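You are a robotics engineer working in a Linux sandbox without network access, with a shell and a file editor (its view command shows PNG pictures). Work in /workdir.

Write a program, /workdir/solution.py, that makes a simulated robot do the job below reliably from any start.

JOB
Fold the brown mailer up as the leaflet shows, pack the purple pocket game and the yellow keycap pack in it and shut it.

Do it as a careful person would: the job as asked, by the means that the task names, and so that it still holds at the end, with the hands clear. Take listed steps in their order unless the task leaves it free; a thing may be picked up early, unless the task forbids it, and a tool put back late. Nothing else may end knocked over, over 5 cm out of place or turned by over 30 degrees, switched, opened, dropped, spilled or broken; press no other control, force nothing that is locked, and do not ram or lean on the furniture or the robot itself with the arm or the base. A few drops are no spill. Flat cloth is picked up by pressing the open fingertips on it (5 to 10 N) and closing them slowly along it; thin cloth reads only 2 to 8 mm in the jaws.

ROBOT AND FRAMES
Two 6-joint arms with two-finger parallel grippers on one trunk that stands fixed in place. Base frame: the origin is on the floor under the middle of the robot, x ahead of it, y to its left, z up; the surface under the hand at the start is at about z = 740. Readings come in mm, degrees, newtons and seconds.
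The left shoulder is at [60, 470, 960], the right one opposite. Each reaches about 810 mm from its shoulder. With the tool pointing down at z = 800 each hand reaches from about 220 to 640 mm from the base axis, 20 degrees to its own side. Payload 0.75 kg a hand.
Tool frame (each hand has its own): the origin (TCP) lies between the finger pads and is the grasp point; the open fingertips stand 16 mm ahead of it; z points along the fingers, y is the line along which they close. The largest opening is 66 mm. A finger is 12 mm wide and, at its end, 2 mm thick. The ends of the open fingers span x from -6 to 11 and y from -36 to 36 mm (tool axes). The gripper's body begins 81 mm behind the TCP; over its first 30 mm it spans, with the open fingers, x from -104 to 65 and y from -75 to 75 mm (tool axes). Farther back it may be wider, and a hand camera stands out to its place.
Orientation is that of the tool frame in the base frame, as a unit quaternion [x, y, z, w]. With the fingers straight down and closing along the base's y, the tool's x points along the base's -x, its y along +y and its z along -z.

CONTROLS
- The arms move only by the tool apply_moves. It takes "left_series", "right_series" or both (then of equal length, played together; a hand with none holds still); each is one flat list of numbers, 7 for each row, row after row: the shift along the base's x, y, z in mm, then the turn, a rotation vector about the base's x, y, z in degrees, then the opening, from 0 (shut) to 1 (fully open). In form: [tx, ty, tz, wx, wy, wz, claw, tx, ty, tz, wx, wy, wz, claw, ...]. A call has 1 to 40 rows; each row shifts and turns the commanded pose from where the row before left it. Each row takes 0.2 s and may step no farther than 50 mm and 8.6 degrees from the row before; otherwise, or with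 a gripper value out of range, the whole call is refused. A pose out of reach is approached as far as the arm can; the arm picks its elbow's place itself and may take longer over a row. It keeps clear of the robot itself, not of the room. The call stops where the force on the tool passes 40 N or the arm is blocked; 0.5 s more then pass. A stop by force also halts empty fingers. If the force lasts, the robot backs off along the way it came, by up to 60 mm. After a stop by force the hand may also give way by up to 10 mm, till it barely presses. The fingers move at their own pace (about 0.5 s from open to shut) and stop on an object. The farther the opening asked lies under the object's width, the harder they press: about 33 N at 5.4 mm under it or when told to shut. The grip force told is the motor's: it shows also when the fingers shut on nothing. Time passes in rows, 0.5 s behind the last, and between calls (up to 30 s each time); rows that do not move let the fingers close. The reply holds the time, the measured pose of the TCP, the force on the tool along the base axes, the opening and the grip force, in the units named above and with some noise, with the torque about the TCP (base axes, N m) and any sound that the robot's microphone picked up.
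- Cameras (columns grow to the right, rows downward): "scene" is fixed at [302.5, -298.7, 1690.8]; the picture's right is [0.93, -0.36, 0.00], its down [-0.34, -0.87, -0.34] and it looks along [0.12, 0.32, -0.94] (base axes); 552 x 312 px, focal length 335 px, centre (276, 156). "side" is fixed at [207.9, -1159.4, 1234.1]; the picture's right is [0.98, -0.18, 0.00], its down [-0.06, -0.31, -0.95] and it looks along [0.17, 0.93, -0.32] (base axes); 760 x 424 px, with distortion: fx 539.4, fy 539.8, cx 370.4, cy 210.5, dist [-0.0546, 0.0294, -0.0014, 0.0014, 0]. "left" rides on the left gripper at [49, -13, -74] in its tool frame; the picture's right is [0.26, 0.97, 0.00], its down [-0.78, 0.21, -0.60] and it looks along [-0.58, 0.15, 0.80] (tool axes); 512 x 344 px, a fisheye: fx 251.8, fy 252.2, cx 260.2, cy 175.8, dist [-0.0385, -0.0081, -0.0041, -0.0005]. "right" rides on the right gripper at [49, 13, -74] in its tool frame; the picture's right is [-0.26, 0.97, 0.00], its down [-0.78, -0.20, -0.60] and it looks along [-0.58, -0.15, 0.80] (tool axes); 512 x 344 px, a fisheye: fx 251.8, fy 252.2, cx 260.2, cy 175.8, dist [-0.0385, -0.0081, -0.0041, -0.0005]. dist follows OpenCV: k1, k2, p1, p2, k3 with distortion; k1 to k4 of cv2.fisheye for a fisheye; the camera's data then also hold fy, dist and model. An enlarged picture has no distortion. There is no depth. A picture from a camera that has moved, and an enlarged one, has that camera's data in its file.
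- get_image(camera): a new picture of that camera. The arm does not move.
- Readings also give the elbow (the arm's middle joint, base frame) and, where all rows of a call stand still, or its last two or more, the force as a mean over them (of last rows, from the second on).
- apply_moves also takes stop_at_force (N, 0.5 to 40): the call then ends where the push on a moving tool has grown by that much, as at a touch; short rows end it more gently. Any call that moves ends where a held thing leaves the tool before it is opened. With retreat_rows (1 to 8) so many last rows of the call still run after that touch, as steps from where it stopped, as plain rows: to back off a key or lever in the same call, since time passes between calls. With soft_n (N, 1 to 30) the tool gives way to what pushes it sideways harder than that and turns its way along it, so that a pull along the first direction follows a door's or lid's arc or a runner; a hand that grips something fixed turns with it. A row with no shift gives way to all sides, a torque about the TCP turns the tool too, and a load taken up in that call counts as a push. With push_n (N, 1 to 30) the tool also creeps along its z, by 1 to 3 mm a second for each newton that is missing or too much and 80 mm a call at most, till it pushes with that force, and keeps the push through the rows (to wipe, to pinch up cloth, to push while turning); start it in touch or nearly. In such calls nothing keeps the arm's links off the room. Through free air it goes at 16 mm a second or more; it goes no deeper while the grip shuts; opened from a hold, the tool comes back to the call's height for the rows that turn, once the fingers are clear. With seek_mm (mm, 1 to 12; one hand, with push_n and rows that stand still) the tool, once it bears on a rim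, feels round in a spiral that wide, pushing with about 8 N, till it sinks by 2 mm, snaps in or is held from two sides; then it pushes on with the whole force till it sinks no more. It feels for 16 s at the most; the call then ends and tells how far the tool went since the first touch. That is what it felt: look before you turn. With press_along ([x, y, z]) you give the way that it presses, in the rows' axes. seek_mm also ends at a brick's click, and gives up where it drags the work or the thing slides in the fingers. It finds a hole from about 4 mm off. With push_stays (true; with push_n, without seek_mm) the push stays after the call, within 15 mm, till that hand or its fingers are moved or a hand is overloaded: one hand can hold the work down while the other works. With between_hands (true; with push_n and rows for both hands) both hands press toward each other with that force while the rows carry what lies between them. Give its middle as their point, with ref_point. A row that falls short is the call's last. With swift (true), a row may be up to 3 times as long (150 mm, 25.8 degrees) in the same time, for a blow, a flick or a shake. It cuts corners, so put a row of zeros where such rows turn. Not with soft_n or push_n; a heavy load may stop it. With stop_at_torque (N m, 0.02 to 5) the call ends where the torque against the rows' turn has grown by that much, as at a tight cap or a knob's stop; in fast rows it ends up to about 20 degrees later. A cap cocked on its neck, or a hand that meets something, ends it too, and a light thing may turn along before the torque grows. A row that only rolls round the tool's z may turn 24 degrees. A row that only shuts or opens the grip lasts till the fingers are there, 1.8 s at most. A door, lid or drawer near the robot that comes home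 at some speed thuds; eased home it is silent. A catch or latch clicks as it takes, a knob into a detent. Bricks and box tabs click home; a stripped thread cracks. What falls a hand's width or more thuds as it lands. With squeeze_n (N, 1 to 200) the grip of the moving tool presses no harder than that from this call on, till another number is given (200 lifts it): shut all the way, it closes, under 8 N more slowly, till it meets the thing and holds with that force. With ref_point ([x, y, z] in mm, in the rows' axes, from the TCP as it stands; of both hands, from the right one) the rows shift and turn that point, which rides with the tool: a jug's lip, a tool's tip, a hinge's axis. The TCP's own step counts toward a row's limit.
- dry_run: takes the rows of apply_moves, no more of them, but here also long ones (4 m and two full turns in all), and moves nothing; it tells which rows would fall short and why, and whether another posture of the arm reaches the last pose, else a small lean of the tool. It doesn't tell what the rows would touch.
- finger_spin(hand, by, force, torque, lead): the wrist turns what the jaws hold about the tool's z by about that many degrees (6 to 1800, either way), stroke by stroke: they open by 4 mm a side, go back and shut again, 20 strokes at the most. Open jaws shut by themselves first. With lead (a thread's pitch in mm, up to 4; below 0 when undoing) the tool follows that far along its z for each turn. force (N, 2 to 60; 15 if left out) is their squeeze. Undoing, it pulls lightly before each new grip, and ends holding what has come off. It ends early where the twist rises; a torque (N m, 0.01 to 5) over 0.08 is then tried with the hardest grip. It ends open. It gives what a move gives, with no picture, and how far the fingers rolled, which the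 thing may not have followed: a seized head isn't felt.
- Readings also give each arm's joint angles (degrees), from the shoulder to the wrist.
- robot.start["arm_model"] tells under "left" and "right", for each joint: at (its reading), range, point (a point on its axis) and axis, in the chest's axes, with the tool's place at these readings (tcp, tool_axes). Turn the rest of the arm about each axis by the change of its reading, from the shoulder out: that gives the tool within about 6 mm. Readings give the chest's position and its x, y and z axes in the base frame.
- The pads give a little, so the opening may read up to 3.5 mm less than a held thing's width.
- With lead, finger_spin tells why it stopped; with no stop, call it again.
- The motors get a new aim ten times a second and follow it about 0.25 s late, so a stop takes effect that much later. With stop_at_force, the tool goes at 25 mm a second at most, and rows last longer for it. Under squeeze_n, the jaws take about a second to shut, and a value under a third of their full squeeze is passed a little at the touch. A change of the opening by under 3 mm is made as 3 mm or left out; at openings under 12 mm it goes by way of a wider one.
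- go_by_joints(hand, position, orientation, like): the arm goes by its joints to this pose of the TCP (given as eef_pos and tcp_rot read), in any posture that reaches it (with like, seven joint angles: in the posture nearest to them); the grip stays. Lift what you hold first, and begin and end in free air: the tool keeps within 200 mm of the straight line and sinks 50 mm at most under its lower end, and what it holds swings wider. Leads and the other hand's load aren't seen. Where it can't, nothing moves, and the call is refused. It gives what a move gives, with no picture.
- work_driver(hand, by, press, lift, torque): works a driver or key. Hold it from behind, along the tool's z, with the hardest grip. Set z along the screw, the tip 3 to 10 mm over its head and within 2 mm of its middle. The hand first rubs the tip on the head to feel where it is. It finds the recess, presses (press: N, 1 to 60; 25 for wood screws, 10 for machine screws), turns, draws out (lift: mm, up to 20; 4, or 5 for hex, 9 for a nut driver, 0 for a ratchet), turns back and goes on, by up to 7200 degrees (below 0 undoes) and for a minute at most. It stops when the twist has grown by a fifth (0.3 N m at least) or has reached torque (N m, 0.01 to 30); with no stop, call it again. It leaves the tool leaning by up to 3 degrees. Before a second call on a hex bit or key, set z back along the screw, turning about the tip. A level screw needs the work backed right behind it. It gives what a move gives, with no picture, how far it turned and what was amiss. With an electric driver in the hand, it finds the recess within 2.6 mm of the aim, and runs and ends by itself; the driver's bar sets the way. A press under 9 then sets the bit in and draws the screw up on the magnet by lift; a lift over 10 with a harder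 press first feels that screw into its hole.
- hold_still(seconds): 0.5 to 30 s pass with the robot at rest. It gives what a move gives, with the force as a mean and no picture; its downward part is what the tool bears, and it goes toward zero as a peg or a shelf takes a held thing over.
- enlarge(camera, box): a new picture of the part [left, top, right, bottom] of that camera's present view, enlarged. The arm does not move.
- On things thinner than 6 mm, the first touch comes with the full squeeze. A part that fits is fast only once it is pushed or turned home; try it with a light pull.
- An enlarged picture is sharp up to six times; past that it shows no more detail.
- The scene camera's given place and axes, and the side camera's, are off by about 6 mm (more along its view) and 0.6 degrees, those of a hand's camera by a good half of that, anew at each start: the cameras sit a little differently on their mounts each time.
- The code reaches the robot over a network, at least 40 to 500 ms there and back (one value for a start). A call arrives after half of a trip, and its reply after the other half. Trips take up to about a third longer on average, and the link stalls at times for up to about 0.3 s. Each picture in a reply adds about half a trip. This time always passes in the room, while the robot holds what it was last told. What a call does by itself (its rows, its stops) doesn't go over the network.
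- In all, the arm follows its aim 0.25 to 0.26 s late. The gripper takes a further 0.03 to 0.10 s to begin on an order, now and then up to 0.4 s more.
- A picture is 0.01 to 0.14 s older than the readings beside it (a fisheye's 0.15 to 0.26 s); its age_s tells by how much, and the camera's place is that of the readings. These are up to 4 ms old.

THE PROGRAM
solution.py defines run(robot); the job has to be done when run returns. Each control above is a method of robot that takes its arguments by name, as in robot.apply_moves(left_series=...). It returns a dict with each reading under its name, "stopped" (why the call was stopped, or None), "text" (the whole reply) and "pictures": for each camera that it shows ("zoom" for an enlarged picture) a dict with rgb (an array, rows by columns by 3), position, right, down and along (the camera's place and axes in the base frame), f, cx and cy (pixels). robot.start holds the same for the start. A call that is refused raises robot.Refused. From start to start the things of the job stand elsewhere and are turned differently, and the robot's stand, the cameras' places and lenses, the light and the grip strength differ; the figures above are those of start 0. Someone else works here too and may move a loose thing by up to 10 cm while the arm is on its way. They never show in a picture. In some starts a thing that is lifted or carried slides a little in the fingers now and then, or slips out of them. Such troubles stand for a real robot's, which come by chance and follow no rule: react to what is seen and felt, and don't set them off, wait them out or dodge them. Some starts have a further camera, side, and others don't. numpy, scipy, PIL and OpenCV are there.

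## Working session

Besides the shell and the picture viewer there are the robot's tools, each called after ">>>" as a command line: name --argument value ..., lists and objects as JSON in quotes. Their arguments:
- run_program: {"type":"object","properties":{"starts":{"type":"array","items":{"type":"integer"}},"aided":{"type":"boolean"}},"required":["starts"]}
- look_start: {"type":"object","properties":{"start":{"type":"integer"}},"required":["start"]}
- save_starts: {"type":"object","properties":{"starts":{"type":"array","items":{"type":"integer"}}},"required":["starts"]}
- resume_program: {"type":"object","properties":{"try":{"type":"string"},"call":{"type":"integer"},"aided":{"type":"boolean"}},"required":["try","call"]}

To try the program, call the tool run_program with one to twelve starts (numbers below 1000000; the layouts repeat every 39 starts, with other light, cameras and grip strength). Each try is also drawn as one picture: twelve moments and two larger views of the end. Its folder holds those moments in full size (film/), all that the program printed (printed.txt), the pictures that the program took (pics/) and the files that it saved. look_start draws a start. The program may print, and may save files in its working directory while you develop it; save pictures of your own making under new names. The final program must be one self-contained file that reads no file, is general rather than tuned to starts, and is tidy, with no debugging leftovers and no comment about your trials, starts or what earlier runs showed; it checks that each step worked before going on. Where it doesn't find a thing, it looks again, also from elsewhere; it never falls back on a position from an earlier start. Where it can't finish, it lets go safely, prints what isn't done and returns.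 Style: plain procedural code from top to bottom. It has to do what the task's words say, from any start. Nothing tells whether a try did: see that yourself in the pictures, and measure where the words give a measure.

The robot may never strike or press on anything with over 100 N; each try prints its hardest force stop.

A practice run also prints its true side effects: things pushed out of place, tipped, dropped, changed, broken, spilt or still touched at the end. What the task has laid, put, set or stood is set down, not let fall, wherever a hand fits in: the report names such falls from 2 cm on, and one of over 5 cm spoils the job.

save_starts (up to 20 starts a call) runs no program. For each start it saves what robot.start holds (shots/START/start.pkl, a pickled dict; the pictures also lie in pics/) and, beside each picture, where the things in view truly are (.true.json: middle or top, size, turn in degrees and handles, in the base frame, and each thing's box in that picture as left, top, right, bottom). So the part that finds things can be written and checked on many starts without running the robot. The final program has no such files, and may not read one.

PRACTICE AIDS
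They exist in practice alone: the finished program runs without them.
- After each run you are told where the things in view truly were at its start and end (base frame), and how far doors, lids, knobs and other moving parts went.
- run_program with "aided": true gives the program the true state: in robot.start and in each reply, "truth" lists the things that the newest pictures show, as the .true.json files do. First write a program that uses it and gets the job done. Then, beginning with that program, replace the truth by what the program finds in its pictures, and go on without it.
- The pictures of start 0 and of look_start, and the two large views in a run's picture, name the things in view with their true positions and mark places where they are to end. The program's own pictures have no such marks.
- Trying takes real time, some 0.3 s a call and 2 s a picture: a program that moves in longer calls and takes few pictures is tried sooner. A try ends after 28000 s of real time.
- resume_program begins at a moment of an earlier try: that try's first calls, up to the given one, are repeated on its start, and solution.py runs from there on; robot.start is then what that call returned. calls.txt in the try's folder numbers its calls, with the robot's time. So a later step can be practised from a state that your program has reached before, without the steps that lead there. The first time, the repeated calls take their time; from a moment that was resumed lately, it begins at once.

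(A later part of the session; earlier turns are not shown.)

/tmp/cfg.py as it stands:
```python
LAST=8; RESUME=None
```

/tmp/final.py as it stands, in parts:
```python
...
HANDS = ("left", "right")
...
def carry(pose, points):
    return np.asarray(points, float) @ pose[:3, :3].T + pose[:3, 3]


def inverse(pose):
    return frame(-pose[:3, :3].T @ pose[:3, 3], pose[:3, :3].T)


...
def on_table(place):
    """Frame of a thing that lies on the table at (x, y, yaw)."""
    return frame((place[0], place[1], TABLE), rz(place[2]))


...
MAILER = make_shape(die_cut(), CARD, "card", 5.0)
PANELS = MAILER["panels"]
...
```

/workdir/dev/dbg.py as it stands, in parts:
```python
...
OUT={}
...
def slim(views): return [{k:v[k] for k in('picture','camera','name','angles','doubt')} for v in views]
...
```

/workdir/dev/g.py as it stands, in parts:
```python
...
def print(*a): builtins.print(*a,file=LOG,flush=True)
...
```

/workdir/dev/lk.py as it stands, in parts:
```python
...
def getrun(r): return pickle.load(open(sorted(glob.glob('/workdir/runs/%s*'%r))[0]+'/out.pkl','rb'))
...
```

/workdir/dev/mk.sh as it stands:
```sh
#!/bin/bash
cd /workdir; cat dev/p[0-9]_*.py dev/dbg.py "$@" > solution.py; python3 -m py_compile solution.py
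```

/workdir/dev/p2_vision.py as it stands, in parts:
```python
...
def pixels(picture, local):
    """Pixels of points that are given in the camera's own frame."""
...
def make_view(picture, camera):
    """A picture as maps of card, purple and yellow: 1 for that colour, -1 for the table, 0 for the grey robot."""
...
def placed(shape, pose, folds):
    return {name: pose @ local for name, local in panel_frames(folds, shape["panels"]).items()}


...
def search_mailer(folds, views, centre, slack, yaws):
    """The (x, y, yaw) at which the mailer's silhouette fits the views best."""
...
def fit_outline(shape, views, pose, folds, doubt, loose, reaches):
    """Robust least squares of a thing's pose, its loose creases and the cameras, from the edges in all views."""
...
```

```bash
cd /workdir; cat runs/099_start618034/pics/002_left.json; echo; cat dev/go.sh; cat dev/g.py; sed -n 1,200p dev/dbg.py; ls dev
```

```text
{"position": [187.2, 158.6, 934.7], "right": [-0.0003, 0.9411, -0.3379], "down": [0.4718, 0.2981, 0.8298], "along": [0.8817, -0.1592, -0.4441], "f": 251.8, "cx": 260.2, "cy": 175.8, "fy": 252.2, "dist": [-0.0385, -0.0081, -0.0041, -0.0005], "model": "fisheye", "age_s": 0.218}
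#!/bin/bash
# go.sh LAST [run stage]
cd /workdir; if [ -n "$2" ]; then R="('$2','$3')"; else R=None; fi
echo "LAST=$1; RESUME=$R" > /tmp/cfg.py; dev/mk.sh dev/g.py /tmp/cfg.py $X


# ---- dev runner
import traceback,builtins
LOG=open('log.txt','w'); ACTS=[]; NOSIDE=0
def print(*a): builtins.print(*a,file=LOG,flush=True)
_look,_at,_find,_slide=look,attempt,find_pack,slide
def fresh(st):
    r=st['robot'].last
    return r if r and 'truth' in r else None
class Count2(Count):
    last=None; seen={}
    def __getattr__(s,name):
        f=Count.__getattr__(s,name)
        def g(**k):
            r=f(**k)
            if 'truth' in r: s.last=r; s.seen.update(tdict(r))
            if 'left_width' in r and S: OUT.setdefault('trace',{})[s.n]=(name,[h for h in HANDS if h+'_series' in k],{h:(forward(S[0]['arm'][h],np.array(r[h+'_joint angles'],float)[JOINTS])[0],r[h+'_width'],r[h+'_force']) for h in HANDS},angs(r),trueplace(r) if 'truth' in r and 'brown mailer' in tdict(r) else None,r.get('stopped'),r.get('heard'),S[0].get('place'))
            return r
        return g
S=[]; NOSIDE=0
def tnow(st):
    T=st['robot'].seen
    return {n.replace(' wall top',' top').replace(' wall','').replace('lid wing','wing').replace('tuck ',''):x['now'] for n,x in T.items() if 'now' in x}
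def sh(n): return ''.join(w[0] for w in n.split()) if ' ' in n else n[:2].upper()
LV=[None]; _tv=take_views; _held=held_pack
def take_views(st,hands): LV[0]=_tv(st,hands); return LV[0]
def held_pack(st,hand,name,grip):
    g=_held(st,hand,name,grip); f,v=st['dev']; d=g@inverse(grip); d=inverse(d); T=[x for n,x in st['robot'].seen.items() if n.endswith(name) and 'goal' not in n]
    print('  held',name[:3],'h',f['hits'],'shift',d[:3,3],turn_vector(d[:3,:3]),'est-true',T and carry(f['pose'],(0,0,8.5))-T[0]['centre'],T and T[0].get('tilt'),'@%d'%st['robot'].n)
    OUT['held%d'%st['robot'].n]={'views':slim([v]),'pose':hand_pose(st,hand),'grip':grip,'name':name,'true':T,'place':st['place'],'folds':dict(st['folds'])}
    return g
def look(st,hands,choices=({},)):
    st['robot'].seen={}; before=(st['place'],dict(st['folds']))
    try: _look(st,hands,choices); views=LV[0]; st['nlook']=st.get('nlook',0)+1
    except Stuck: print('  look FAILED hits',st['fitted']['hits']); raise
    T=st['robot'].seen; txt=''
    if 'brown mailer' in T:
        m=T['brown mailer']; tp=np.array([*m['centre'][:2],m['yaw']+90.]); now=tnow(st); names={n for c in choices for n in c}
        txt='d%s t%s '%((st['place']-tp).round(1),m.get('tilt'))+' '.join('%s %d/%d'%(sh(n),st['folds'].get(n,0),a) for n,a in now.items() if n in names or abs(a-st['folds'].get(n,0))>3.5)
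    else: tp,now=st['place'],{}; txt=' '.join('%s %d'%(sh(n),st['folds'].get(n,0)) for n in {n for c in choices for n in c})
    OUT['look%d'%st['nlook']]={'views':slim(views),'truth':tp,'now':now,'choices':choices,'place':st['place'],'folds':dict(st['folds']),'before':before}
    print('  L%d'%st['nlook'],st['place'].round().astype(int),'h%d'%st['fitted']['hits'],txt)
    return views
def attempt(st,hand,kind,action,name,choices):
    def act(*a):
        print(action.__name__,a[1][0],a[2],'@%d'%st['robot'].n); ACTS.append(action.__name__+':'+sh(a[2])); action(*a)
    return _at(st,hand,kind,act,name,choices)
_rs,_pa=roll_side,pinch_again
def roll_side(st,h): print('roll_side',h,'@%d'%st['robot'].n); ACTS.append('roll:'+h); _rs(st,h)
def pinch_again(st,h): print('pinch_again',h,'@%d'%st['robot'].n); ACTS.extend(['again:'+h]*2); _pa(st,h)
def slide(st,goal,also=None):
    print('slide',st['holder'][0][0],goal.round()); return _slide(st,goal,also)
def find_pack(st,name,views,near=None):
    ok=_find(st,name,views,near); T=[x for n,x in st['robot'].seen.items() if n.endswith(name) and 'goal' not in n]
    p=st['packs'].get(name)
    print('  pack',name[:3],ok,p,'%.2f'%st['dev'][0],st['dev'][1],'true',T and (T[0]['centre'],(T[0]['yaw']+90)%180)); st['npack']=st.get('npack',0)+1
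    OUT['pack%d'%st['npack']]={'views':slim(views),'near':near,'name':name,'true':T,'st':{k:(dict(st[k]) if k!='place' else st[k]) for k in('place','folds','packs')}}
    return ok
def run(robot):
    global LAST
    if robot.start['clock']>1:
        found=[]
        for f in sorted(glob.glob('/workdir/runs/*/log.txt'))[::-1]:
            for l in open(f):
                if l.startswith('CK') and abs(float(l.split()[-1])-robot.start['clock'])<4: found.append((f.split('/')[-2],l.split()[1]))
        cands=[(load(robot,*c),c) for c in found]
        st,c=min(cands,key=lambda x:np.abs(np.subtract(x[0]['reply']['left_joint angles']+x[0]['reply']['right_joint angles'],robot.start['left_joint angles']+robot.start['right_joint angles'])).sum()+abs(x[0]['reply']['clock']-robot.start['clock']))
        print('resumed',c); st.setdefault('clicks',0); st.setdefault('picked',None); st['robot']=Count2(robot,st['ncalls']); first=int(c[1])+1
        if LAST<0: LAST=min(first-LAST-1,8)
    else:
        if NOSIDE and int(robot.start['left_eef_pos'][0]*10)%NOSIDE==0: robot.start['pictures'].pop('side',None)
        st=new_state(Count2(robot)); first=0
    S.append(st)
    try:
        for k in range(first,LAST+1):
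            JOB[k][1](st); ck(st,str(k))
            if k==0: print('edge',st['edge'],'room',[work_place({**st,'place':[999]},[h],0,150)[0]+150 for h in HANDS])
        end='DONE'
    except Exception: print(traceback.format_exc()[-900:]); end='FAILED in %d: '%k+traceback.format_exc().splitlines()[-1][-90:]
    finally: dump()
    builtins.print(end,'retries',{a:ACTS.count(a) for a in ACTS if ACTS.count(a)>1},list(st['lenses']),st.get('lead'))


import pickle,glob,os,time
OUT={}
np.set_printoptions(suppress=True,linewidth=200,precision=1)
def tdict(r):
    t=r['truth']; t=t if isinstance(t,list) else t['things']
    return {x['name'].replace('brown mailer ',''):x for x in t}
SHORT={'front wall':'F','back wall':'B','lid':'L','tuck flap':'T'}
for _h in('left','right'):
    for _n,_s in(('front ear','fe'),('back ear','be'),('outer wall','o'),('wall top','t'),('inner wall','i'),('lid wing','w')): SHORT[_h+' '+_n]=_h[0]+_s
def angs(r):
    if 'truth' not in r: return ''
    T=tdict(r); m=T.get('brown mailer',{})
    return '%s %s t%s '%(np.array(m.get('centre',[0])).astype(int),m.get('yaw',-90)+90,m.get('tilt'))+' '.join('%s:%d'%(s,T[n]['now']) for n,s in SHORT.items() if n in T and abs(T[n]['now'])>0.6)
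def trueplace(r):
    T=tdict(r); m=T['brown mailer']
    return np.array([*m['centre'][:2],m['yaw']+90.])
def dump(): pickle.dump(OUT,open('out.pkl','wb'))
def slim(views): return [{k:v[k] for k in('picture','camera','name','angles','doubt')} for v in views]
def rp(st,tag,h,short=False):
    Mi=inverse(on_table(st['place'])); H=Mi@hand_pose(st,h); w=st['reply'][h+'_width']
    print(tag.ljust(6),h[0],carry(H,(0,w/2,0)).round().astype(int),carry(H,(0,-w/2,0)).round().astype(int),'w',w,st['reply'][h+'_grasp_force'],'f',np.round(st['reply'][h+'_force']).astype(int),'' if short else angs(st['reply']),st['reply']['stopped'] or '')
class Count:
    def __init__(s,robot,n=0): s.r=robot; s.n=n; s.start=robot.start; s.Refused=robot.Refused
    def __getattr__(s,name):
        f=getattr(s.r,name)
        def g(**k):
            s.n+=1; r=f(**k)
            if r.get('stopped'): print('   STOP',s.n,r['stopped'][:90])
            if 'out of reach' in r.get('text',''): print('   SHORT',s.n,re.search(r'\w+ hand out of reach.*',r['text']).group()[:200])
            if r.get('heard'): print('   HEARD',s.n,r['heard'])
            return r
        return g
def ck(st,name):
    d={k:v for k,v in st.items() if k!='robot'}; d['ncalls']=st['robot'].n
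    pickle.dump(d,open('ck_%s.pkl'%name,'wb')); print('CK',name,st['robot'].n,'t',st['reply'].get('clock'))
def load(robot,runno,name):
    st=pickle.load(open(sorted(glob.glob('/workdir/runs/%s*'%runno))[0]+'/ck_%s.pkl'%name,'rb')); st['robot']=Count(robot,st['ncalls']); return st
D.pkl
arm1.py
arm2.py
cal1.py
cal2.py
cal3.py
cal4.py
cal5.py
cal6.py
cal7.py
cal8.py
cal9.py
calopt.py
dbg.py
dry.py
e1.py
e10.py
e11.py
e12.py
e13.py
e14.py
e15.py
e16.py
e17.py
e18.py
e19.py
e2.py
e20.py
e21.py
e22.py
e23.py
e24.py
e25.py
e26.py
e27.py
e28.py
e29.py
e3.py
e4.py
e5.py
e6.py
e7.py
e8.py
e9.py
ears.py
ed.py
f1.py
final_v1.py
final_v2.py
fr.pkl
g.py
geo.py
go.sh
items0.py
lib0.py
lid.py
lk.py
lk2.py
m.png
mk.sh
mont.py
off.py
old_p1.py
old_p2.py
old_p3.py
old_p3b.py
old_p4.py
outl.py
p1_model.py
p2_vision.py
p3_arm.py
p4_look.py
p5_moves.py
p6_folds.py
p7_job.py
pin.py
pk.py
plt.py
rect.png
sd.py
side.py
t.py
t2.py
tab.py
tops.py
tr.py
tuck.py
wing.py
x4_moves.py
```

```bash
cd /workdir; cat dev/p3_*.py
```

```text
# ---------------------------------------------------------------- the arms
# A hand's pose is that of its fingertips. A "chain" is an arm as the robot takes it to be, an "arm" is as calibrated.

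JOINTS = [0, 1, 3, 4, 5, 6]
FRICTION = np.array([0.17, 1.0, 0.38, 0.17, 0.2, 0.21])     # degrees by which a joint trails its aim
STIFFNESS = np.array([43, 265, 227, 78, 37, 10.4])          # N m per radian
TIP = frame((0, 0, 16))
DOWN = np.diag([-1.0, 1.0, -1.0])
WIDEST = 66.0
BODY = np.array([(x, side * y, -back) for side in (-1, 1)           # corners of the hand's body, from the fingertips
                 for x, y, back in ((-130, 22, 160), (-130, 22, 115), (-18, 74, 95), (18, 74, 95), (65, 23, 86))])


def new_state(robot):
    """All that the program knows: about the arms, the cameras, the mailer and the packs."""
    start = robot.start
    state = {"robot": robot, "reply": start, "lenses": start["pictures"], "folds": {}, "packs": {}, "sights": [],
             "holder": None, "picked": None, "clicks": 0, "mount": {name: np.zeros(6) for name in start["pictures"]},
             "chain": {}, "arm": {}, "errors": {}, "weight": {}, "command": {}, "doubt": {}, "last": {}}
    chest = frame(start["chest position"], np.array(start["chest axes"]).T)
    for hand in HANDS:
        model = start["arm_model"][hand]
        axes = np.array(model["axis"])[JOINTS]
        state["chain"][hand] = {
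            "at": np.array(model["at"])[JOINTS], "range": np.array(model["range"])[JOINTS],
            "points": carry(chest, np.array(model["point"])[JOINTS]),
            "axes": axes / np.linalg.norm(axes, axis=1, keepdims=True) @ chest[:3, :3].T,
            "tip": chest @ frame(model["tcp"], squared_up(model["tool_axes"])) @ TIP}
        state["arm"][hand], state["errors"][hand], state["weight"][hand] = state["chain"][hand], np.zeros(12), 1.0
        guess_command(state, hand)
    return state


def corrected(chain, errors):
    """The chain with offsets on its six joints and with its shoulder shifted and tilted."""
    shoulder = frame(chain["points"][1])
    shift = shoulder @ twist(errors[6:]) @ inverse(shoulder)
    return {**chain, "at": chain["at"] - errors[:6], "points": carry(shift, chain["points"]),
            "axes": chain["axes"] @ shift[:3, :3].T, "tip": shift @ chain["tip"]}


def forward(chain, angles):
    """Pose of the fingertips, its change per radian of each joint, and the places of the joints."""
    pose, points, axes = np.eye(4), [], []
    for point, axis, angle in zip(chain["points"], chain["axes"], angles - chain["at"]):
        points.append(pose[:3, :3] @ point + pose[:3, 3])
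        axes.append(pose[:3, :3] @ axis)
        pose = pose @ hinge(point, axis, angle)
    pose = pose @ chain["tip"]
    axes, points = np.array(axes), np.array(points)
    return pose, np.vstack([np.cross(axes, pose[:3, 3] - points).T, axes.T]), points


def sag(chain, angles):
    """Degrees by which the arm's weight pulls each joint off its aim."""
    pose, jacobian, points = forward(chain, angles)
    levers = np.tile(27.0 * pose[:3, 2], (6, 1))
    levers[:2] += 1.02 * (points[2] - points[:2])
    levers[:3] += 0.8 * (points[4] - points[:3])
    return np.degrees((jacobian[3:].T * np.cross(levers, [0, 0, -9.81e-3])).sum(1) / STIFFNESS)


def solve_joints(chain, goal, angles):
    """Joint angles for a pose; out of reach the hand leans rather than fall short."""
    weights = np.array([1, 1, 1, 60, 60, 60.0])
    low, high = chain["range"][:, 0] + 4, chain["range"][:, 1] - 4
    low[2] = 26
    angles = np.clip(angles, low, high)
    for _ in range(25):
        pose, jacobian, _ = forward(chain, angles)
        miss = weights * np.r_[goal[:3, 3] - pose[:3, 3], cv2.Rodrigues(goal[:3, :3] @ pose[:3, :3].T)[0][:, 0]]
        slope = jacobian * weights[:, None]
        for _ in range(2):
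            step = np.degrees(np.linalg.solve(slope.T @ slope + 4.0 * np.eye(6), slope.T @ miss))
            slope[:, ((angles <= low) & (step < 0)) | ((angles >= high) & (step > 0))] = 0
        angles = np.clip(angles + step * min(1, 15 / (np.abs(step).max() + 1e-9)), low, high)
        if np.abs(step).max() < 0.01:
            break
    return angles


def posture(chain, goal):
    """The joint angles for a pose, with the wrist bent the usual way."""
    guess = np.array([45.0, 40, 100, 0, 55, 0])
    for _ in range(3):
        pose, jacobian, points = forward(chain, guess)
        miss = goal[:3, 3] - np.linalg.norm(pose[:3, 3] - points[4]) * goal[:3, 2] - points[4]
        slope = np.cross(jacobian[3:, :3].T, points[4] - points[:3]).T
        guess[:3] += np.clip(np.degrees(np.linalg.lstsq(slope, miss, rcond=0.02)[0]), -25, 25)
    tries = [np.r_[guess[:3], forearm, bend, roll] for forearm in range(-60, 151, 30) for bend in (30, 70)
             for roll in range(-160, 161, 40)]
    return solve_joints(chain, goal, max(tries, key=lambda q: (forward(chain, q)[0][:3, :3] * goal[:3, :3]).sum()))


def awkwardness(state, hand, pose):
    """How far a pose is out of reach or brings the hand's body too near the robot's stand."""
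    reached = forward(state["arm"][hand], posture(state["arm"][hand], pose))[0]
    body = carry(pose, BODY)
    inside = np.minimum(STAND_FRONT + 15 - body[:, 0], STAND_TOP + 15 - body[:, 2])
    return np.linalg.norm((reached - pose)[:3] * (60, 60, 60, 1)) + max(inside.max(), 0)


def read_joints(state, hand):
    return np.array(state["reply"][hand + "_joint angles"], float)[JOINTS]


def width(state, hand):
    return state["reply"][hand + "_width"]


def hand_pose(state, hand):
    """Where the fingertips truly are."""
    return forward(state["arm"][hand], read_joints(state, hand))[0]


def guess_command(state, hand):
    """Takes the commanded pose, which no reading tells, to be the one that holds the arm where it is."""
    chain, angles = state["chain"][hand], read_joints(state, hand)
    state["command"][hand] = forward(chain, angles - state["weight"][hand] * sag(chain, angles))[0] @ inverse(TIP)
    state["doubt"][hand] = np.diag(np.array([4, 4, 5, 0.7, 0.7, 0.7, 0.15]) ** 2)
    state["last"][hand] = None


def learn_command(state, hand, expected, trusted):
    """Kalman step for the commanded pose and the arm's weight, from where a free move has ended."""
    chain, angles = state["chain"][hand], read_joints(state, hand)
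    pose, jacobian, _ = forward(chain, angles)
    effect = np.zeros((6, 6))
    effect[:3, :3] = np.eye(3)
    effect[3:, 3:] = np.radians(pose[:3, :3])
    effect[:3, 3:] = np.cross(effect[3:, 3:].T, pose[:3, :3] @ TIP[:3, 3]).T
    slope = np.column_stack([np.degrees(np.linalg.pinv(jacobian) @ effect), sag(chain, angles)])
    noise = np.array([0.12, 0.14, 0.14, 0.2, 0.2, 0.2]) * np.where(trusted, 1, 20)
    noise[[3, 5]] /= max(abs(np.sin(np.radians(angles[4]))), 0.01)
    doubt = state["doubt"][hand] + np.diag(np.array([0.1, 0.1, 0.1, 0.02, 0.02, 0.02, 0]) ** 2)
    spread = slope @ doubt @ slope.T + np.diag(noise ** 2)
    miss = angles - expected
    surprise = miss @ np.linalg.solve(spread, miss) / 15
    gain = doubt @ slope.T @ np.linalg.inv(spread + max(surprise - 1, 0) * np.diag(noise ** 2))
    change, command = gain @ miss, state["command"][hand]
    state["doubt"][hand] = (np.eye(7) - gain @ slope) @ doubt
    state["command"][hand] = frame(command[:3, 3] + change[:3], command[:3, :3] @ turn(change[3:6]))
    state["weight"][hand] += change[6]


def between(start, goal, count):
    spin = turn_vector(goal[:3, :3] @ start[:3, :3].T)
    return [frame(start[:3, 3] + (goal[:3, 3] - start[:3, 3]) * k / count, turn(spin * k / count) @ start[:3, :3])
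            for k in range(1, count + 1)]


def rows_needed(start, goal, step):
    spin = np.linalg.norm(turn_vector(goal[:3, :3] @ start[:3, :3].T))
    return int(max(1, np.ceil(np.linalg.norm(goal[:3, 3] - start[:3, 3]) / step), np.ceil(spin / min(7, step / 2 + 1))))


def by_joints(chain, first, last, step):
    """A straight way for the fingertips on which the wrist turns evenly from one posture to the other."""
    start, goal = forward(chain, first)[0][:3, 3], forward(chain, last)[0][:3, 3]
    count = int(max(np.abs(last - first).max() / 7, np.linalg.norm(goal - start) / step)) + 1
    return [frame(start + (goal - start) * part, forward(chain, first + (last - first) * part)[0][:3, :3])
            for part in np.arange(1, count) / count]


def row(pose, opening=0.0, force=(0, 0, 0)):
    """A fingertip pose with the opening and the force that the tips are to put on what they touch."""
    return pose, float(opening), np.array(force, float)


def plan_aims(state, hand, path):
    """Joint aims for the rows: each leads its joint by its friction, its weight and the force wanted."""
    chain, arm, angles = state["chain"][hand], state["arm"][hand], read_joints(state, hand)
    lead, aims = np.zeros(6), []
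    for pose, _, force in path:
        wanted = solve_joints(arm, pose, angles)
        lead = np.clip(lead + 6 * (wanted - angles), -FRICTION, FRICTION)
        angles = wanted
        load = np.degrees(forward(arm, angles)[1][:3].T @ force / 1000 / STIFFNESS)
        rest = angles + load - state["weight"][hand] * sag(chain, angles)
        aims.append(rest + lead)
    return aims + [aims[-1], aims[-1], rest], angles, np.abs(lead) > 0.99 * FRICTION


def play(state, paths, touching, options):
    """Sends the paths to the arms; returns how many of their rows were done."""
    count = len(next(iter(paths.values())))
    plans = {hand: plan_aims(state, hand, path) for hand, path in paths.items()}
    tools = {hand: [state["command"][hand]] + [forward(state["chain"][hand], aim)[0] @ inverse(TIP) for aim in plan[0]]
             for hand, plan in plans.items()}
    rows, source = {hand: [] for hand in paths}, []
    for k in range(count + 3):
        moves = {hand: np.r_[tool[k + 1][:3, 3] - tool[k][:3, 3],
                             turn_vector(tool[k + 1][:3, :3] @ tool[k][:3, :3].T)] for hand, tool in tools.items()}
        parts = int(max(max(np.linalg.norm(m[:3]) / 48, np.linalg.norm(m[3:]) / 8.3) for m in moves.values())) + 1
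        source += [min(k, count - 1)] * parts
        for hand, step in moves.items():
            rows[hand] += [[*(step / parts), np.clip(paths[hand][source[-1]][1] / WIDEST, 0, 1)]] * parts
    for first in range(0, len(source), 40):
        series = {hand + "_series": np.ravel(rows[hand][first:first + 40]).tolist() for hand in rows}
        state["reply"] = state["robot"].apply_moves(**series, **options)
        state["clicks"] += str(state["reply"].get("heard")).count("click")
        stopped, short = state["reply"]["stopped"], re.search(r"out of reach.*", state["reply"]["text"])
        if stopped or short:
            number = re.search(r"row (\d+)", stopped or short.group())
            done = source[min(first + int(number.group(1)) - 1 if number else first, len(source) - 1)]
            for hand in HANDS if stopped else paths:
                guess_command(state, hand)
            return done
    for hand, (_, wanted, moved) in plans.items():
        state["command"][hand] = tools[hand][-1]
        state["last"][hand] = paths[hand][-1]
        if hand not in touching and not paths[hand][-1][2].any():
            learn_command(state, hand, wanted, moved)
    return count


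def follow(state, paths, touching=(), carrying=False, **options):
    """Plays rows for one hand or both; a hand in touching may be held up by what it touches."""
    for _ in range(4):
        count = max(len(path) for path in paths.values())
        paths = {hand: list(path) + [path[-1]] * (count - len(path)) for hand, path in paths.items()}
        resting = {hand: [last] for hand, last in state["last"].items() if last and hand not in paths}
        done = play(state, paths, touching, options)
        if done == count:
            return True
        if carrying or "left the tool" not in str(state["reply"]["stopped"]):
            break
        paths, touching = {**resting, **{hand: path[done:] for hand, path in paths.items()}}, HANDS
    return False


def route(state, hand, stops, step):
    """Rows from where the hand was last sent through the stops, step mm apart."""
    chain = state["arm"][hand]
    pose, _, force = state["last"][hand] or row(hand_pose(state, hand))
    angles = solve_joints(chain, pose, read_joints(state, hand))
    path = []
    for goal, goal_opening, goal_force in stops:
        poses = between(pose, goal, rows_needed(pose, goal, step))
        if len(poses) > 2 and not np.allclose(pose[:3, :3], goal[:3, :3], atol=0.1):
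            first, angles = angles, posture(chain, goal)
            if np.abs(angles - first)[3:].max() > 60:
                poses = by_joints(chain, first, angles, step) + [goal]
        else:
            angles = solve_joints(chain, goal, angles)
        for k, between_pose in enumerate(poses, 1):
            path.append((between_pose, goal_opening, force + (goal_force - force) * k / len(poses)))
        pose, force = goal, goal_force
    return path


def move(state, step=30, touching=(), **stops):
    return follow(state, {hand: route(state, hand, way, step) for hand, way in stops.items()}, touching)


def rest(state, seconds):
    state["reply"] = state["robot"].hold_still(seconds=seconds)


def lean(hand, outward=0.0, away=0.0, roll=0.0):
    """Tool axes: rolled, then leaning away from the robot and out to the hand's own side."""
    return rx(-SIDE[hand] * outward) @ ry(away) @ rz(SIDE[hand] * roll) @ DOWN
```

```bash
cd /workdir; cat > /tmp/x.py <<'EOF'
_lf,_ms=learn_from,measure_sight
def measure_sight(view,place,rough):
    s=_ms(view,place,rough); MS.append(view['name'][0]+('+' if s else '-')); return s
MS=[]
def learn_from(st,views,rough):
    OUT['cal%d'%st['robot'].n]={'views':slim(views),'place':st['place'].copy(),'start':{k:v for k,v in st['robot'].start.items()}}
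    p=st['place'].copy(); MS.clear(); ok=_lf(st,views,rough)
    print('learn',ok,p,st['place'],' '.join(MS),st.get('sizes')); return ok
EOF
X=/tmp/x.py dev/go.sh 0; cat dev/mk.sh
```

```text
#!/bin/bash
cd /workdir; cat dev/p[0-9]_*.py dev/dbg.py "$@" > solution.py; python3 -m py_compile solution.py
```

>>> run_program --starts '[618034]' --aided true

```text
start 618034: the program ran to its end; ended at 123 s after 52 calls; force stops 0; side effects: none; picture: runs/100_start618034/film.png
truly, at the start (base frame, mm): brown mailer middle [292.0, -172.0, 741.0], turned -72.0 degrees; purple pocket game middle [256.0, 206.0, 748.0], turned -117.0 degrees; brown mailer inside top [296.0, -171.0, 743.0], turned -72.0 degrees; yellow keycap pack middle [287.0, -443.0, 748.0], turned 126.0 degrees; brown mailer left wall top middle [247.0, -35.0, 741.0], turned to 0.0 degrees (shut 90.0, open 0.0); brown mailer left inner wall middle [237.0, -6.0, 741.0], turned to 0.0 degrees (shut 90.0, open 0.0); brown mailer left back ear middle [335.0, -49.0, 741.0], turned to 0.0 degrees (shut 90.0, open 0.0); brown mailer left outer wall middle [257.0, -66.0, 741.0], turned to -0.0 degrees (shut 90.0, open 0.0); brown mailer left lid wing middle [416.0, -33.0, 741.0], turned to 0.0 degrees (shut 90.0, open 0.0); brown mailer left front ear middle [184.0, -100.0, 741.0], turned to -0.0 degrees (shut 90.0, open 0.0); brown mailer back wall middle [369.0, -146.0, 741.0], turned to -0.0 degrees (shut 90.0, open 0.0); brown mailer lid middle [445.0, -121.0, 741.0], turned to -0.0 degrees (shut 90.0, open 0.0); brown mailer front wall middle [216.0, -197.0, 741.0], turned to 0.0 degrees (shut 90.0, open 0.0); brown mailer tuck flap middle [516.0, -97.0, 741.0], turned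 to -0.0 degrees (shut 90.0, open 0.0); brown mailer right back ear middle [400.0, -244.0, 741.0], turned to 0.0 degrees (shut 90.0, open 0.0); brown mailer right outer wall middle [328.0, -278.0, 741.0], turned to -0.0 degrees (shut 90.0, open 0.0)
truly, at the end (base frame, mm): brown mailer middle [292.0, -172.0, 741.0], turned -72.0 degrees; purple pocket game middle [417.0, 423.0, 748.0], turned 91.0 degrees; brown mailer inside top [296.0, -171.0, 743.0], turned -72.0 degrees; yellow keycap pack middle [287.0, -443.0, 748.0], turned 126.0 degrees; brown mailer right outer wall middle [328.0, -278.0, 741.0], turned to -0.0 degrees (shut 90.0, open 0.0); brown mailer right wall top middle [338.0, -308.0, 741.0], turned to 0.0 degrees (shut 90.0, open 0.0); brown mailer right back ear middle [400.0, -244.0, 741.0], turned to 0.0 degrees (shut 90.0, open 0.0); brown mailer right inner wall middle [348.0, -338.0, 741.0], turned to 0.0 degrees (shut 90.0, open 0.0); brown mailer right front ear middle [249.0, -295.0, 741.0], turned to -0.0 degrees (shut 90.0, open 0.0); brown mailer back wall middle [369.0, -146.0, 741.0], turned to -0.0 degrees (shut 90.0, open 0.0); brown mailer front wall middle [216.0, -197.0, 741.0], turned to 0.0 degrees (shut 90.0, open 0.0); brown mailer right lid wing middle [474.0, -209.0, 741.0], turned to 0.0 degrees (shut 90.0, open 0.0); brown mailer lid middle [445.0, -121.0, 741.0], turned to -0.0 degrees (shut 90.0, open 0.0); brown mailer left outer wall middle [257.0, -66.0, 741.0], turned to -0.0 degrees (shut 90.0, open 0.0); brown mailer left back ear middle [335.0, -49.0, 741.0], turned to 0.0 degrees (shut 90.0, open 0.0); brown mailer left front ear middle [184.0, -100.0, 741.0], turned to -0.0 degrees (shut 90.0, open 0.0)
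truly, parts that move: brown mailer left wall top turns from 90 (shut) to 0 (open) degrees: 0 at the start, 0 to 0 on the way, 0 at the end; brown mailer left inner wall turns from 90 (shut) to 0 (open) degrees: 0 at the start, 0 to 0 on the way, 0 at the end; brown mailer left back ear turns from 90 (shut) to 0 (open) degrees: 0 at the start, 0 to 0 on the way, 0 at the end; brown mailer left outer wall turns from 90 (shut) to 0 (open) degrees: -0 at the start, -0 to -0 on the way, -0 at the end; brown mailer left lid wing turns from 90 (shut) to 0 (open) degrees: 0 at the start, 0 to 0 on the way, 0 at the end; brown mailer left front ear turns from 90 (shut) to 0 (open) degrees: -0 at the start, -0 to -0 on the way, -0 at the end; brown mailer back wall turns from 90 (shut) to 0 (open) degrees: -0 at the start, -0 to -0 on the way, -0 at the end; brown mailer lid turns from 90 (shut) to 0 (open) degrees: -0 at the start, -0 to -0 on the way, -0 at the end
DONE retries {} ['scene', 'right', 'left', 'side'] None
```

```bash
cd /workdir; cp dev/final_v2.py solution.py; cat runs/100_start618034/log.txt; cat dev/lk.py; cat dev/p7_job.py
```

```text
learn False [ 300. -168.   20.] [ 297.  -171.2   18.2] l- r- l+ r+ l+ r+ l- r+ l- r+ s+ s+ l+ r+ l- r- l+ r+ l+ r+ l- r+ l- r+ s+ s+ l+ r+ [1.6 0.8 1.5 1.6 1.6 1.3 0.2 0.1 0.5 2.7]
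learn True [ 300. -172.   20.] [ 296.5 -171.4   18.2] l- r+ l+ r+ l+ r+ l+ r+ l+ r+ s+ s+ l+ r+ l- r+ l+ r+ l+ r+ l+ r+ l+ r+ s+ s+ l+ r+ [1.4 2.7 1.3 1.6 1.4 1.8 2.  1.1 1.4 0.3 0.1 1.2 2.6]
  pack poc True [260.9 206.6 152.3] 0.99 810 true ([256.0, 206.0, 748.0], 153.0)
  pack key True [ 290.6 -440.7   35.4] 0.89 386 true ([287.0, -443.0, 748.0], 36.0)
  pack poc True [259.6 207.5 152.1] 0.85 189 true ([256.0, 206.0, 748.0], 153.0)
CK 0 52 t 123.3
edge 166.0 room [np.float64(560.0), np.float64(560.0)]
import pickle,sys,glob
for _f in sorted(glob.glob('/workdir/dev/p[0-9]_*.py')): exec(open(_f).read())
np.set_printoptions(suppress=True,linewidth=200,precision=1)
def getrun(r): return pickle.load(open(sorted(glob.glob('/workdir/runs/%s*'%r))[0]+'/out.pkl','rb'))
def getlook(o,n):
    L=o['look%s'%n]; L['v']=[{**make_view(v['picture'],v['camera']),**v} for v in L['views']]; return L
def overlay(view,place,folds,w=500,half=150,draw=True):
    im=view['picture']['rgb'].copy(); pic=view['picture']
    c=carry(inverse(view['camera']),carry(on_table(place),(20,0,50))); p=pixels(pic,c); r=min(half*pic['f']/np.linalg.norm(c)*1.3,im.shape[1]/2); k=w/2/r
    A=np.array([[k,0,w/2-k*p[0]],[0,k,w*.4-k*p[1]]]); im=cv2.warpAffine(im,A,(w,int(w*.8)),flags=cv2.INTER_CUBIC)
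    if draw:
      for name,f in placed(MAILER,on_table(place),folds).items():
        q=pixels(pic,carry(inverse(view['camera'])@f,PANELS[name]['rim'][::2]))@A[:,:2].T+A[:,2]
        for x,y in q: cv2.circle(im,(int(np.clip(x,-9,9999)),int(np.clip(y,-9,9999))),1,(255,0,0),-1)
    return im[:,:,::-1]
if __name__=='__main__' and sys.argv[0].endswith('lk.py'):
    o=getrun(sys.argv[1]); rows=[]
    for n in sys.argv[2].split(','):
        L=getlook(o,n)
        for c in L['choices']: print(c,[round(agreement([v],on_table(L['place']),{**L['folds'],**c})-agreement([v],on_table(L['place']),{**L['folds'],**L['choices'][0]})) for v in L['v']])
        rows.append(np.hstack([overlay(v,L['place'],L['folds'],400,draw=len(sys.argv)<4) for v in L['v']][-3:]))
    cv2.imwrite('m.png',np.vstack(rows))


# ---------------------------------------------------------------- the packs

def pack_grip(hand):
    """The hand in a pack's frame; it leans so as to keep its camera off the raised lid."""
    return frame((0, 0, 5), lean(hand, 0, -14, 180))


def grip_place(state, hand, place):
    """Of the two ways round to take a pack, the one that the wrist reaches best and that clears the robot's stand."""
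    def cost(turned):
        pose = on_table(turned) @ pack_grip(hand)
        return abs(posture(state["arm"][hand], pose)[5] + 60) + 20 * awkwardness(state, hand, pose)

    return min((place + (0, 0, half) for half in (0, 180)), key=cost)


def side_spot(state, hand):
    """A free place on the table at the hand's own side."""
    spots = [np.array([x, SIDE[hand] * 425.0, 0]) for x in (380, 340, 420, 460)]
    return min(spots, key=lambda place: (np.abs(state["blocked"] - place[:2]) < (70, 55)).all(axis=1).sum())


def drag_out(state, hand, name):
    """Slides a pack under the fingertips away from the robot's stand, beside which the jaws can't get at it."""
    start = state["packs"][name]
    goal = start + (side_spot(state, hand) - start) * (0.6, 0.6, 0)
    tops = [frame((*place[:2], TABLE + PACKS[name]["thickness"]), lean(hand, 0, 30))
            for place in [start] * 3 + steps(start, goal, count=14)]
    path = [row(top, 20, (1.5, 0, -7)) for top in tops] + [row(shifted(tops[-1], (0, 0, up)), 20) for up in (0, 15, 45)]
    if (move(state, **{hand: [row(shifted(tops[0], (0, 0, up)), 20) for up in (100, 25)]})
            and follow(state, {hand: route(state, hand, [row(tops[0], 20)], 6) + path}, HANDS)):
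        state["packs"][name] = goal
    back_off(state, hand)


def pick(state, name):
    """Takes a pack off the table by its long sides; returns the hand."""
    for _ in range(7):
        place = state["packs"][name]
        hand = "left" if place[1] > 0 else "right"
        grip = on_table(grip_place(state, hand, place)) @ pack_grip(hand)
        try:
            travel(state, hand, row(shifted(grip, (0, 0, 130)), WIDEST), row(shifted(grip, (0, 0, 60)), WIDEST))
            views = [take_view(state, camera, grip[:3, 3]) for camera in [hand] + fixed_cameras(state)]
            if not find_pack(state, name, views, place):
                look_for(state, hand, name)
                continue
            shift = state["packs"][name] - place
            if np.linalg.norm(shift[:2]) > 15 or abs((shift[2] + 90) % 180 - 90) > 20:
                continue
            grip = min((on_table(state["packs"][name] + (0, 0, half)) @ pack_grip(hand) for half in (0, 180)),
                       key=lambda pose: np.abs(pose - grip)[:3, :3].max())
            travel(state, hand, row(shifted(grip, (0, 0, 30)), WIDEST), row(grip, WIDEST), step=8)
            work(state, hand, [row(grip)] * 4, squeeze_n=20)
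            work(state, hand, [row(shifted(grip, (0, 0, up))) for up in (3, 9, 16)])
            if holds_pack(state, hand, name):
                state["picked"] = hand, name
                return hand
            back_off(state, hand)
        except Blocked:
            back_off(state, hand)
            if state["packs"][name][0] < STAND_FRONT + 150:
                drag_out(state, hand, name)
    raise Stuck("the " + name + " could not be picked up")


def holds_pack(state, hand, name):
    return -5 < width(state, hand) - PACKS[name]["width"] < 3


def look_for(state, hand, name):
    """Looks for a pack all over the table, from several poses; tells whether it was found."""
    views = []
    for x, y, z, *angles in SIGHT_POSES[1::3]:
        move(state, **{hand: [row(frame((x, SIDE[hand] * y, z + 80), lean(hand, *angles)), WIDEST)]})
        views.append(take_view(state, hand))
    stand_by(state, hand)
    return find_pack(state, name, views + [take_view(state, camera) for camera in state["lenses"]])


def carry_pack(state, hand, name, grip, poses, step):
    """Carries a pack through poses of its own frame; tells whether it is still held."""
    path = route(state, hand, [row(pose @ grip) for pose in poses], step)
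    return follow(state, {hand: path}, HANDS, carrying=True) and holds_pack(state, hand, name)


def let_go(state, hand, name, rises):
    pose, opening = state["last"][hand][0], min(PACKS[name]["width"] + 10, WIDEST)
    path = [row(shifted(pose, (0, 0, up)), opening) for up in (1, 1, 1) + rises]
    follow(state, {hand: path}, HANDS, squeeze_n=200)
    state["picked"] = None


def put_down(state, hand, name, height):
    """Carries the held pack at that height to a free spot at the hand's own side; tells whether it lies there."""
    spot, grip = side_spot(state, hand), pack_grip(hand)
    here = on_table(place_of(hand_pose(state, hand) @ inverse(grip)))
    across = [shifted(pose, (0, 0, height)) for pose in (here, on_table(spot))]
    if not (carry_pack(state, hand, name, grip, across, 20)
            and carry_pack(state, hand, name, grip, [shifted(on_table(spot), (0, 0, -1))], 5)):
        return False
    let_go(state, hand, name, (8, 25, 50, 80))
    state["packs"][name] = spot
    stand_by(state, hand)
    return True


def set_aside(state, name):
    """Moves a pack out of the way of the folding, if it lies in it."""
    for _ in range(4):
        if abs(state["packs"][name][1]) > 375:
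            return
        hand = pick(state, name)
        if not put_down(state, hand, name, 16):
            back_off(state, hand)
            look_for(state, hand, name)
    raise Stuck("the " + name + " could not be moved aside")


def lower_into_box(state, hand, name, u, z):
    """Carries a pack over the side wall and down to its place, anew if it meets a wall; tells whether it is there."""
    def through(step, *points):
        return carry_pack(state, hand, name, grip, [on_table(state["place"]) @ frame(point) for point in points], step)

    grip, beside = pack_grip(hand), (0, SIDE[hand] * 160, 74)
    way = [(0, SIDE[hand] * 250, 18), beside]
    for _ in range(3):
        if not through(25, *way):
            return False
        look(state, [OTHER[hand]])
        grip = held_pack(state, hand, name, grip)
        if through(25, (0, 0, 74)) and through(8, (0, 0, z + 4), (u, 0, z + 2), (u, 0, z - 1)):
            if (hand_pose(state, hand) @ inverse(grip))[2, 3] < TABLE + z + 8:
                return True
        if not holds_pack(state, hand, name):
            return False
        way = [(0, 0, 74), beside]
    raise Stuck("the " + name + " would not go in")


def in_box(state, point):
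    return (np.abs(carry(inverse(on_table(state["place"])), (*point[:2], 0))[:2]) < (50, 75)).all()


def pack_in(state, name, u, z):
    """Lays a pack in the box, that far behind its middle and that high; one that slips is looked for."""
    for _ in range(4):
        hand = pick(state, name)
        look(state, [OTHER[hand]])
        if lower_into_box(state, hand, name, u, z):
            let_go(state, hand, name, (8, 20, 45, 75, 95))
            move(state, **{hand: [at(state, frame((-30, SIDE[hand] * 200, 115)) @ pack_grip(hand), WIDEST)]})
            stand_by(state, hand)
            break
        if holds_pack(state, hand, name) and put_down(state, hand, name, 78):
            continue
        over_box = in_box(state, hand_pose(state, hand)[:3, 3])
        back_off(state, hand)
        stand_by(state, hand)
        found = look_for(state, hand, name)
        if over_box and (not found or in_box(state, state["packs"][name])):
            break
    else:
        raise Stuck("the " + name + " could not be packed")
    del state["packs"][name]


# ---------------------------------------------------------------- the job

def clear_table(state):
    survey(state, calibrate(state))
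    stand_by(state, *HANDS)
    for name in PACKS:
        set_aside(state, name)


def lay_out(state):
    """Slides the blank nearly square to the robot, clear of the leaflet, and picks the hand to raise the lid."""
    def flat_place(side):
        y, yaw = SIDE[side] * 65.0, SIDE[side] * 8.0
        return np.array([min(max(300, state["edge"] + 65), room_ahead(state, y, yaw)), y, yaw])

    def effort(side):
        return sum(awkwardness(state, side, on_table(place) @ hold_pose(side, "ear")[0])
                   for place in (state["place"], flat_place(state["lead"]))) - 0.01 * SIDE[side] * state["place"][1]

    state["lead"] = max(HANDS, key=lambda side: flat_place(side)[0] + 0.02 * SIDE[side] * state["place"][1])
    bring_to(state, min(HANDS, key=effort), "ear", flat_place(state["lead"]))
    release(state)
    views = take_views(state, HANDS)
    move(state, **{side: [row(frame((330, SIDE[side] * 170, 850), lean(side, 25, -10, 0)), WIDEST)] for side in HANDS})
    learn_from(state, views + [take_view(state, side) for side in HANDS], False)
    stand_by(state, *HANDS)


def raise_back(state):
    choices = angles_of("back", 78, 15, 30, 45, 60) + [{"back": 0, state["lead"] + " wing": wing} for wing in (0, 14)]
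    do_step(state, state["lead"], "side", swing_back, {"back": (60, 100)}, choices)


def set_walls(state):
    hand = state["lead"]
    make_room(state, hand, 205, 110)
    lift_edge(state, hand, "side", "front")
    make_room(state, hand, 110, 170)
    do_step(state, hand, "side", press_back, {"back": (84, 100)}, angles_of("back", 87, 78))
    make_room(state, hand, 205, 90)
    do_step(state, hand, "side", press_front, {"front": (79, 100)}, angles_of("front", 86, 0, 13, 30, 50, 70))


def fold_ears(state):
    for hand in (state["lead"], OTHER[state["lead"]]):
        for ear, behind, ahead in ((hand + " front ear", 195, 90), (hand + " back ear", 110, 170)):
            make_room(state, hand, behind, ahead)
            do_step(state, hand, "side", fold_in, {ear: (70, 115)}, angles_of(ear, 92, -10, 10))
    bring_to(state, state["lead"], "side", work_place(state, HANDS, 180, 148))


def fold_side(state, hand):
    """Rolls one side up until its tabs click home, and presses its top flat."""
    standing, choices = {hand + " outer": (84, 96), hand + " inner": (75, 115)}, side_choices(hand)
    state["clicks"] = 0
    for _ in range(6):
        try:
            hold(state, OTHER[hand], "floor")
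            (pinch_again if folded(state, standing) else roll_side)(state, hand)
        except Blocked:
            back_off(state, hand)
        stand_by(state, hand)
        if state["clicks"]:
            state["folds"].update(choices[0])
            break
        look(state, [hand], choices)
    if not folded(state, standing):
        raise Stuck("the " + hand + " side would not lock")
    hold(state, hand, "rim")
    release(state)


def fold_sides(state):
    for hand in (OTHER[state["lead"]], state["lead"]):
        fold_side(state, hand)
    state["folds"].update({"front": 89, "back": 89})


def pack_both(state):
    pack_in(state, "pocket game", 3, 3)
    pack_in(state, "keycap pack", 6, 20)


def fold_wing(state, hand, kind):
    """Folds a lid wing; short of square it would catch on its wall, so a pinch that went amiss is repeated."""
    wing = hand + " wing"
    choices = [{wing: angle, "lid": 3} for angle in (87, 0, 25, 50)]
    for _ in range(3):
        if attempt(state, hand, kind, fold_in, wing, choices):
            break
    do_step(state, hand, kind, fold_in, {wing: (75, 115)}, choices)


def fold_lid(state):
    do_step(state, "left", "rim", fold_flap, {"flap": (55, 90)}, angles_of("flap", 68, 0, 20, 45))
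    for hand in HANDS:
        fold_wing(state, hand, "rim")


def close(state):
    choices = [{"lid": lid, "flap": flap} for lid, flap in
               ((91, 88), (79, 94), (68, 103), (5, 75), (20, 75), (38, 70), (52, 70), (62, 70), (72, 15))]
    choices += [{"lid": 66, "flap": 95, hand + " wing": 0} for hand in HANDS]
    for _ in range(4):
        smooth = attempt(state, "right", None, shut_lid, "lid", choices)
        if smooth and folded(state, {"lid": (83, 100), "flap": (80, 100)}):
            return
        if state["folds"]["lid"] < 20:
            for hand in HANDS[::-1]:
                fold_wing(state, hand, "edge")
    raise Stuck("the lid would not shut")


JOB = [("making room", clear_table), ("laying the mailer out", lay_out), ("raising the back wall", raise_back),
       ("setting both walls upright", set_walls), ("folding the ears", fold_ears), ("folding the sides", fold_sides),
       ("packing", pack_both), ("folding the flap and the wings", fold_lid), ("shutting the lid", close)]


def let_all_go(state):
    """Sets down or frees whatever the hands hold or pin, and takes them clear."""
    if state["picked"] and holds_pack(state, *state["picked"]):
        put_down(state, *state["picked"], 78)
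    for hand in HANDS:
        if not (state["holder"] and state["holder"][0] == hand) and hand_pose(state, hand)[2, 3] < TABLE + 160:
            back_off(state, hand)
    release(state)
    stand_by(state, *HANDS)


def run(robot):
    state = new_state(robot)
    for number, (_, step) in enumerate(JOB):
        try:
            step(state)
        except (Stuck, Blocked, robot.Refused) as trouble:
            print("Stopped:", str(trouble) or "a hand was blocked")
            print("Not done:", ", ".join(name for name, _ in JOB[number:]))
            let_all_go(state)
            return
```

```bash
cd /workdir/dev; cat > c10.py <<'EOF'
import sys; sys.argv=['x']; exec(open('lk.py').read())
o=getrun('100'); print([k for k in o])
rows=[]
for k in [k for k in o if k.startswith('cal')]:
    C=o[k]; ims=[]
    for v in C['views']:
        view={**make_view(v['picture'],v['camera']),**v}
        if v['name'] not in HANDS: continue
        place=search_mailer({}, [view], C['place'], (72, 72), C['place'][2] + np.arange(-12, 13, 3))
        f=fit_outline(MAILER,[{**view,'doubt':np.repeat([15,4],3)}],on_table(place),{},np.full(6,.01),{},(24,16,10,6,4,3,2,2))
        print(k,v['name'],place,f['hits'],np.sqrt(np.diag(f['spread']))[6:])
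        if v['name']=='left':
            im=v['picture']['rgb'][:,:,::-1].copy()
            for name,fr in placed(MAILER,f['pose'],{}).items():
                for x,y in pixels(v['picture'],carry(inverse(f['cameras'][0])@fr,PANELS[name]['rim'][::4])): cv2.circle(im,(int(x),int(y)),0,(0,0,255),-1)
            ims.append(im)
    rows.append(np.vstack([np.hstack(ims[:3]),np.hstack(ims[3:])]))
cv2.imwrite('m.png',rows[0])
EOF
python3 c10.py
```

```text
['trace', 'cal20', 'cal40', 'pack1', 'pack2', 'pack3']
cal20 left [ 292. -168.   20.] 8 [12.5 12.8 10.2  2.6  2.3  3.1]
cal20 right [ 300. -172.   17.] 41 [4.9 5.2 1.9 0.8 0.8 0.7]
cal20 left [ 308. -180.   17.] 223 [1.5 3.  2.7 0.3 0.2 0.2]
cal20 right [ 272. -160.   20.] 233 [0.7 0.9 0.5 0.1 0.1 0.1]
cal20 left [ 312. -180.   20.] 142 [2.2 2.4 1.8 0.5 0.3 0.2]
cal20 right [ 280. -156.   20.] 202 [1.2 1.9 0.5 0.3 0.2 0.1]
cal20 left [ 284. -168.   20.] 27 [ 9.1 11.7  8.4  1.6  1.8  1.5]
cal20 right [ 308. -176.   17.] 154 [1.4 1.2 0.4 0.2 0.3 0.1]
cal20 left [ 296. -208.   23.] 38 [ 7.4 12.4 12.7  1.   0.7  0.6]
cal20 right [ 272. -188.   20.] 172 [2.  0.7 0.9 0.1 0.3 0.1]
cal20 left [ 284. -164.   17.] 83 [1.7 2.5 2.  0.4 0.4 0.3]
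cal20 right [ 296. -176.   17.] 113 [2.2 1.8 0.8 0.3 0.4 0.2]
cal40 left [ 304. -180.   20.] 2 [14.  13.6 13.6  2.7  3.6  3.5]
cal40 right [ 300. -168.   17.] 100 [3.2 4.3 1.4 0.6 0.5 0.4]
cal40 left [ 300. -172.   20.] 224 [1.6 3.1 2.7 0.3 0.2 0.2]
cal40 right [ 296. -168.   20.] 197 [1.1 1.1 0.5 0.2 0.2 0.1]
cal40 left [ 296. -168.   17.] 143 [2.2 2.5 1.8 0.5 0.3 0.2]
cal40 right [ 296. -168.   17.] 192 [1.4 1.8 0.5 0.3 0.3 0.1]
cal40 left [ 304. -176.   20.] 124 [3.1 1.7 2.  0.3 0.4 0.3]
cal40 right [ 300. -168.   17.] 164 [1.3 1.1 0.4 0.2 0.2 0.1]
cal40 left [ 296. -160.   20.] 217 [2.  4.2 2.6 0.4 0.2 0.2]
cal40 right [ 300. -164.   20.] 185 [1.7 0.6 0.7 0.1 0.2 0.1]
cal40 left [ 292. -168.   17.] 82 [2.3 3.3 1.9 0.5 0.4 0.3]
cal40 right [ 296. -172.   20.] 113 [2.2 1.8 0.8 0.3 0.4 0.2]
```

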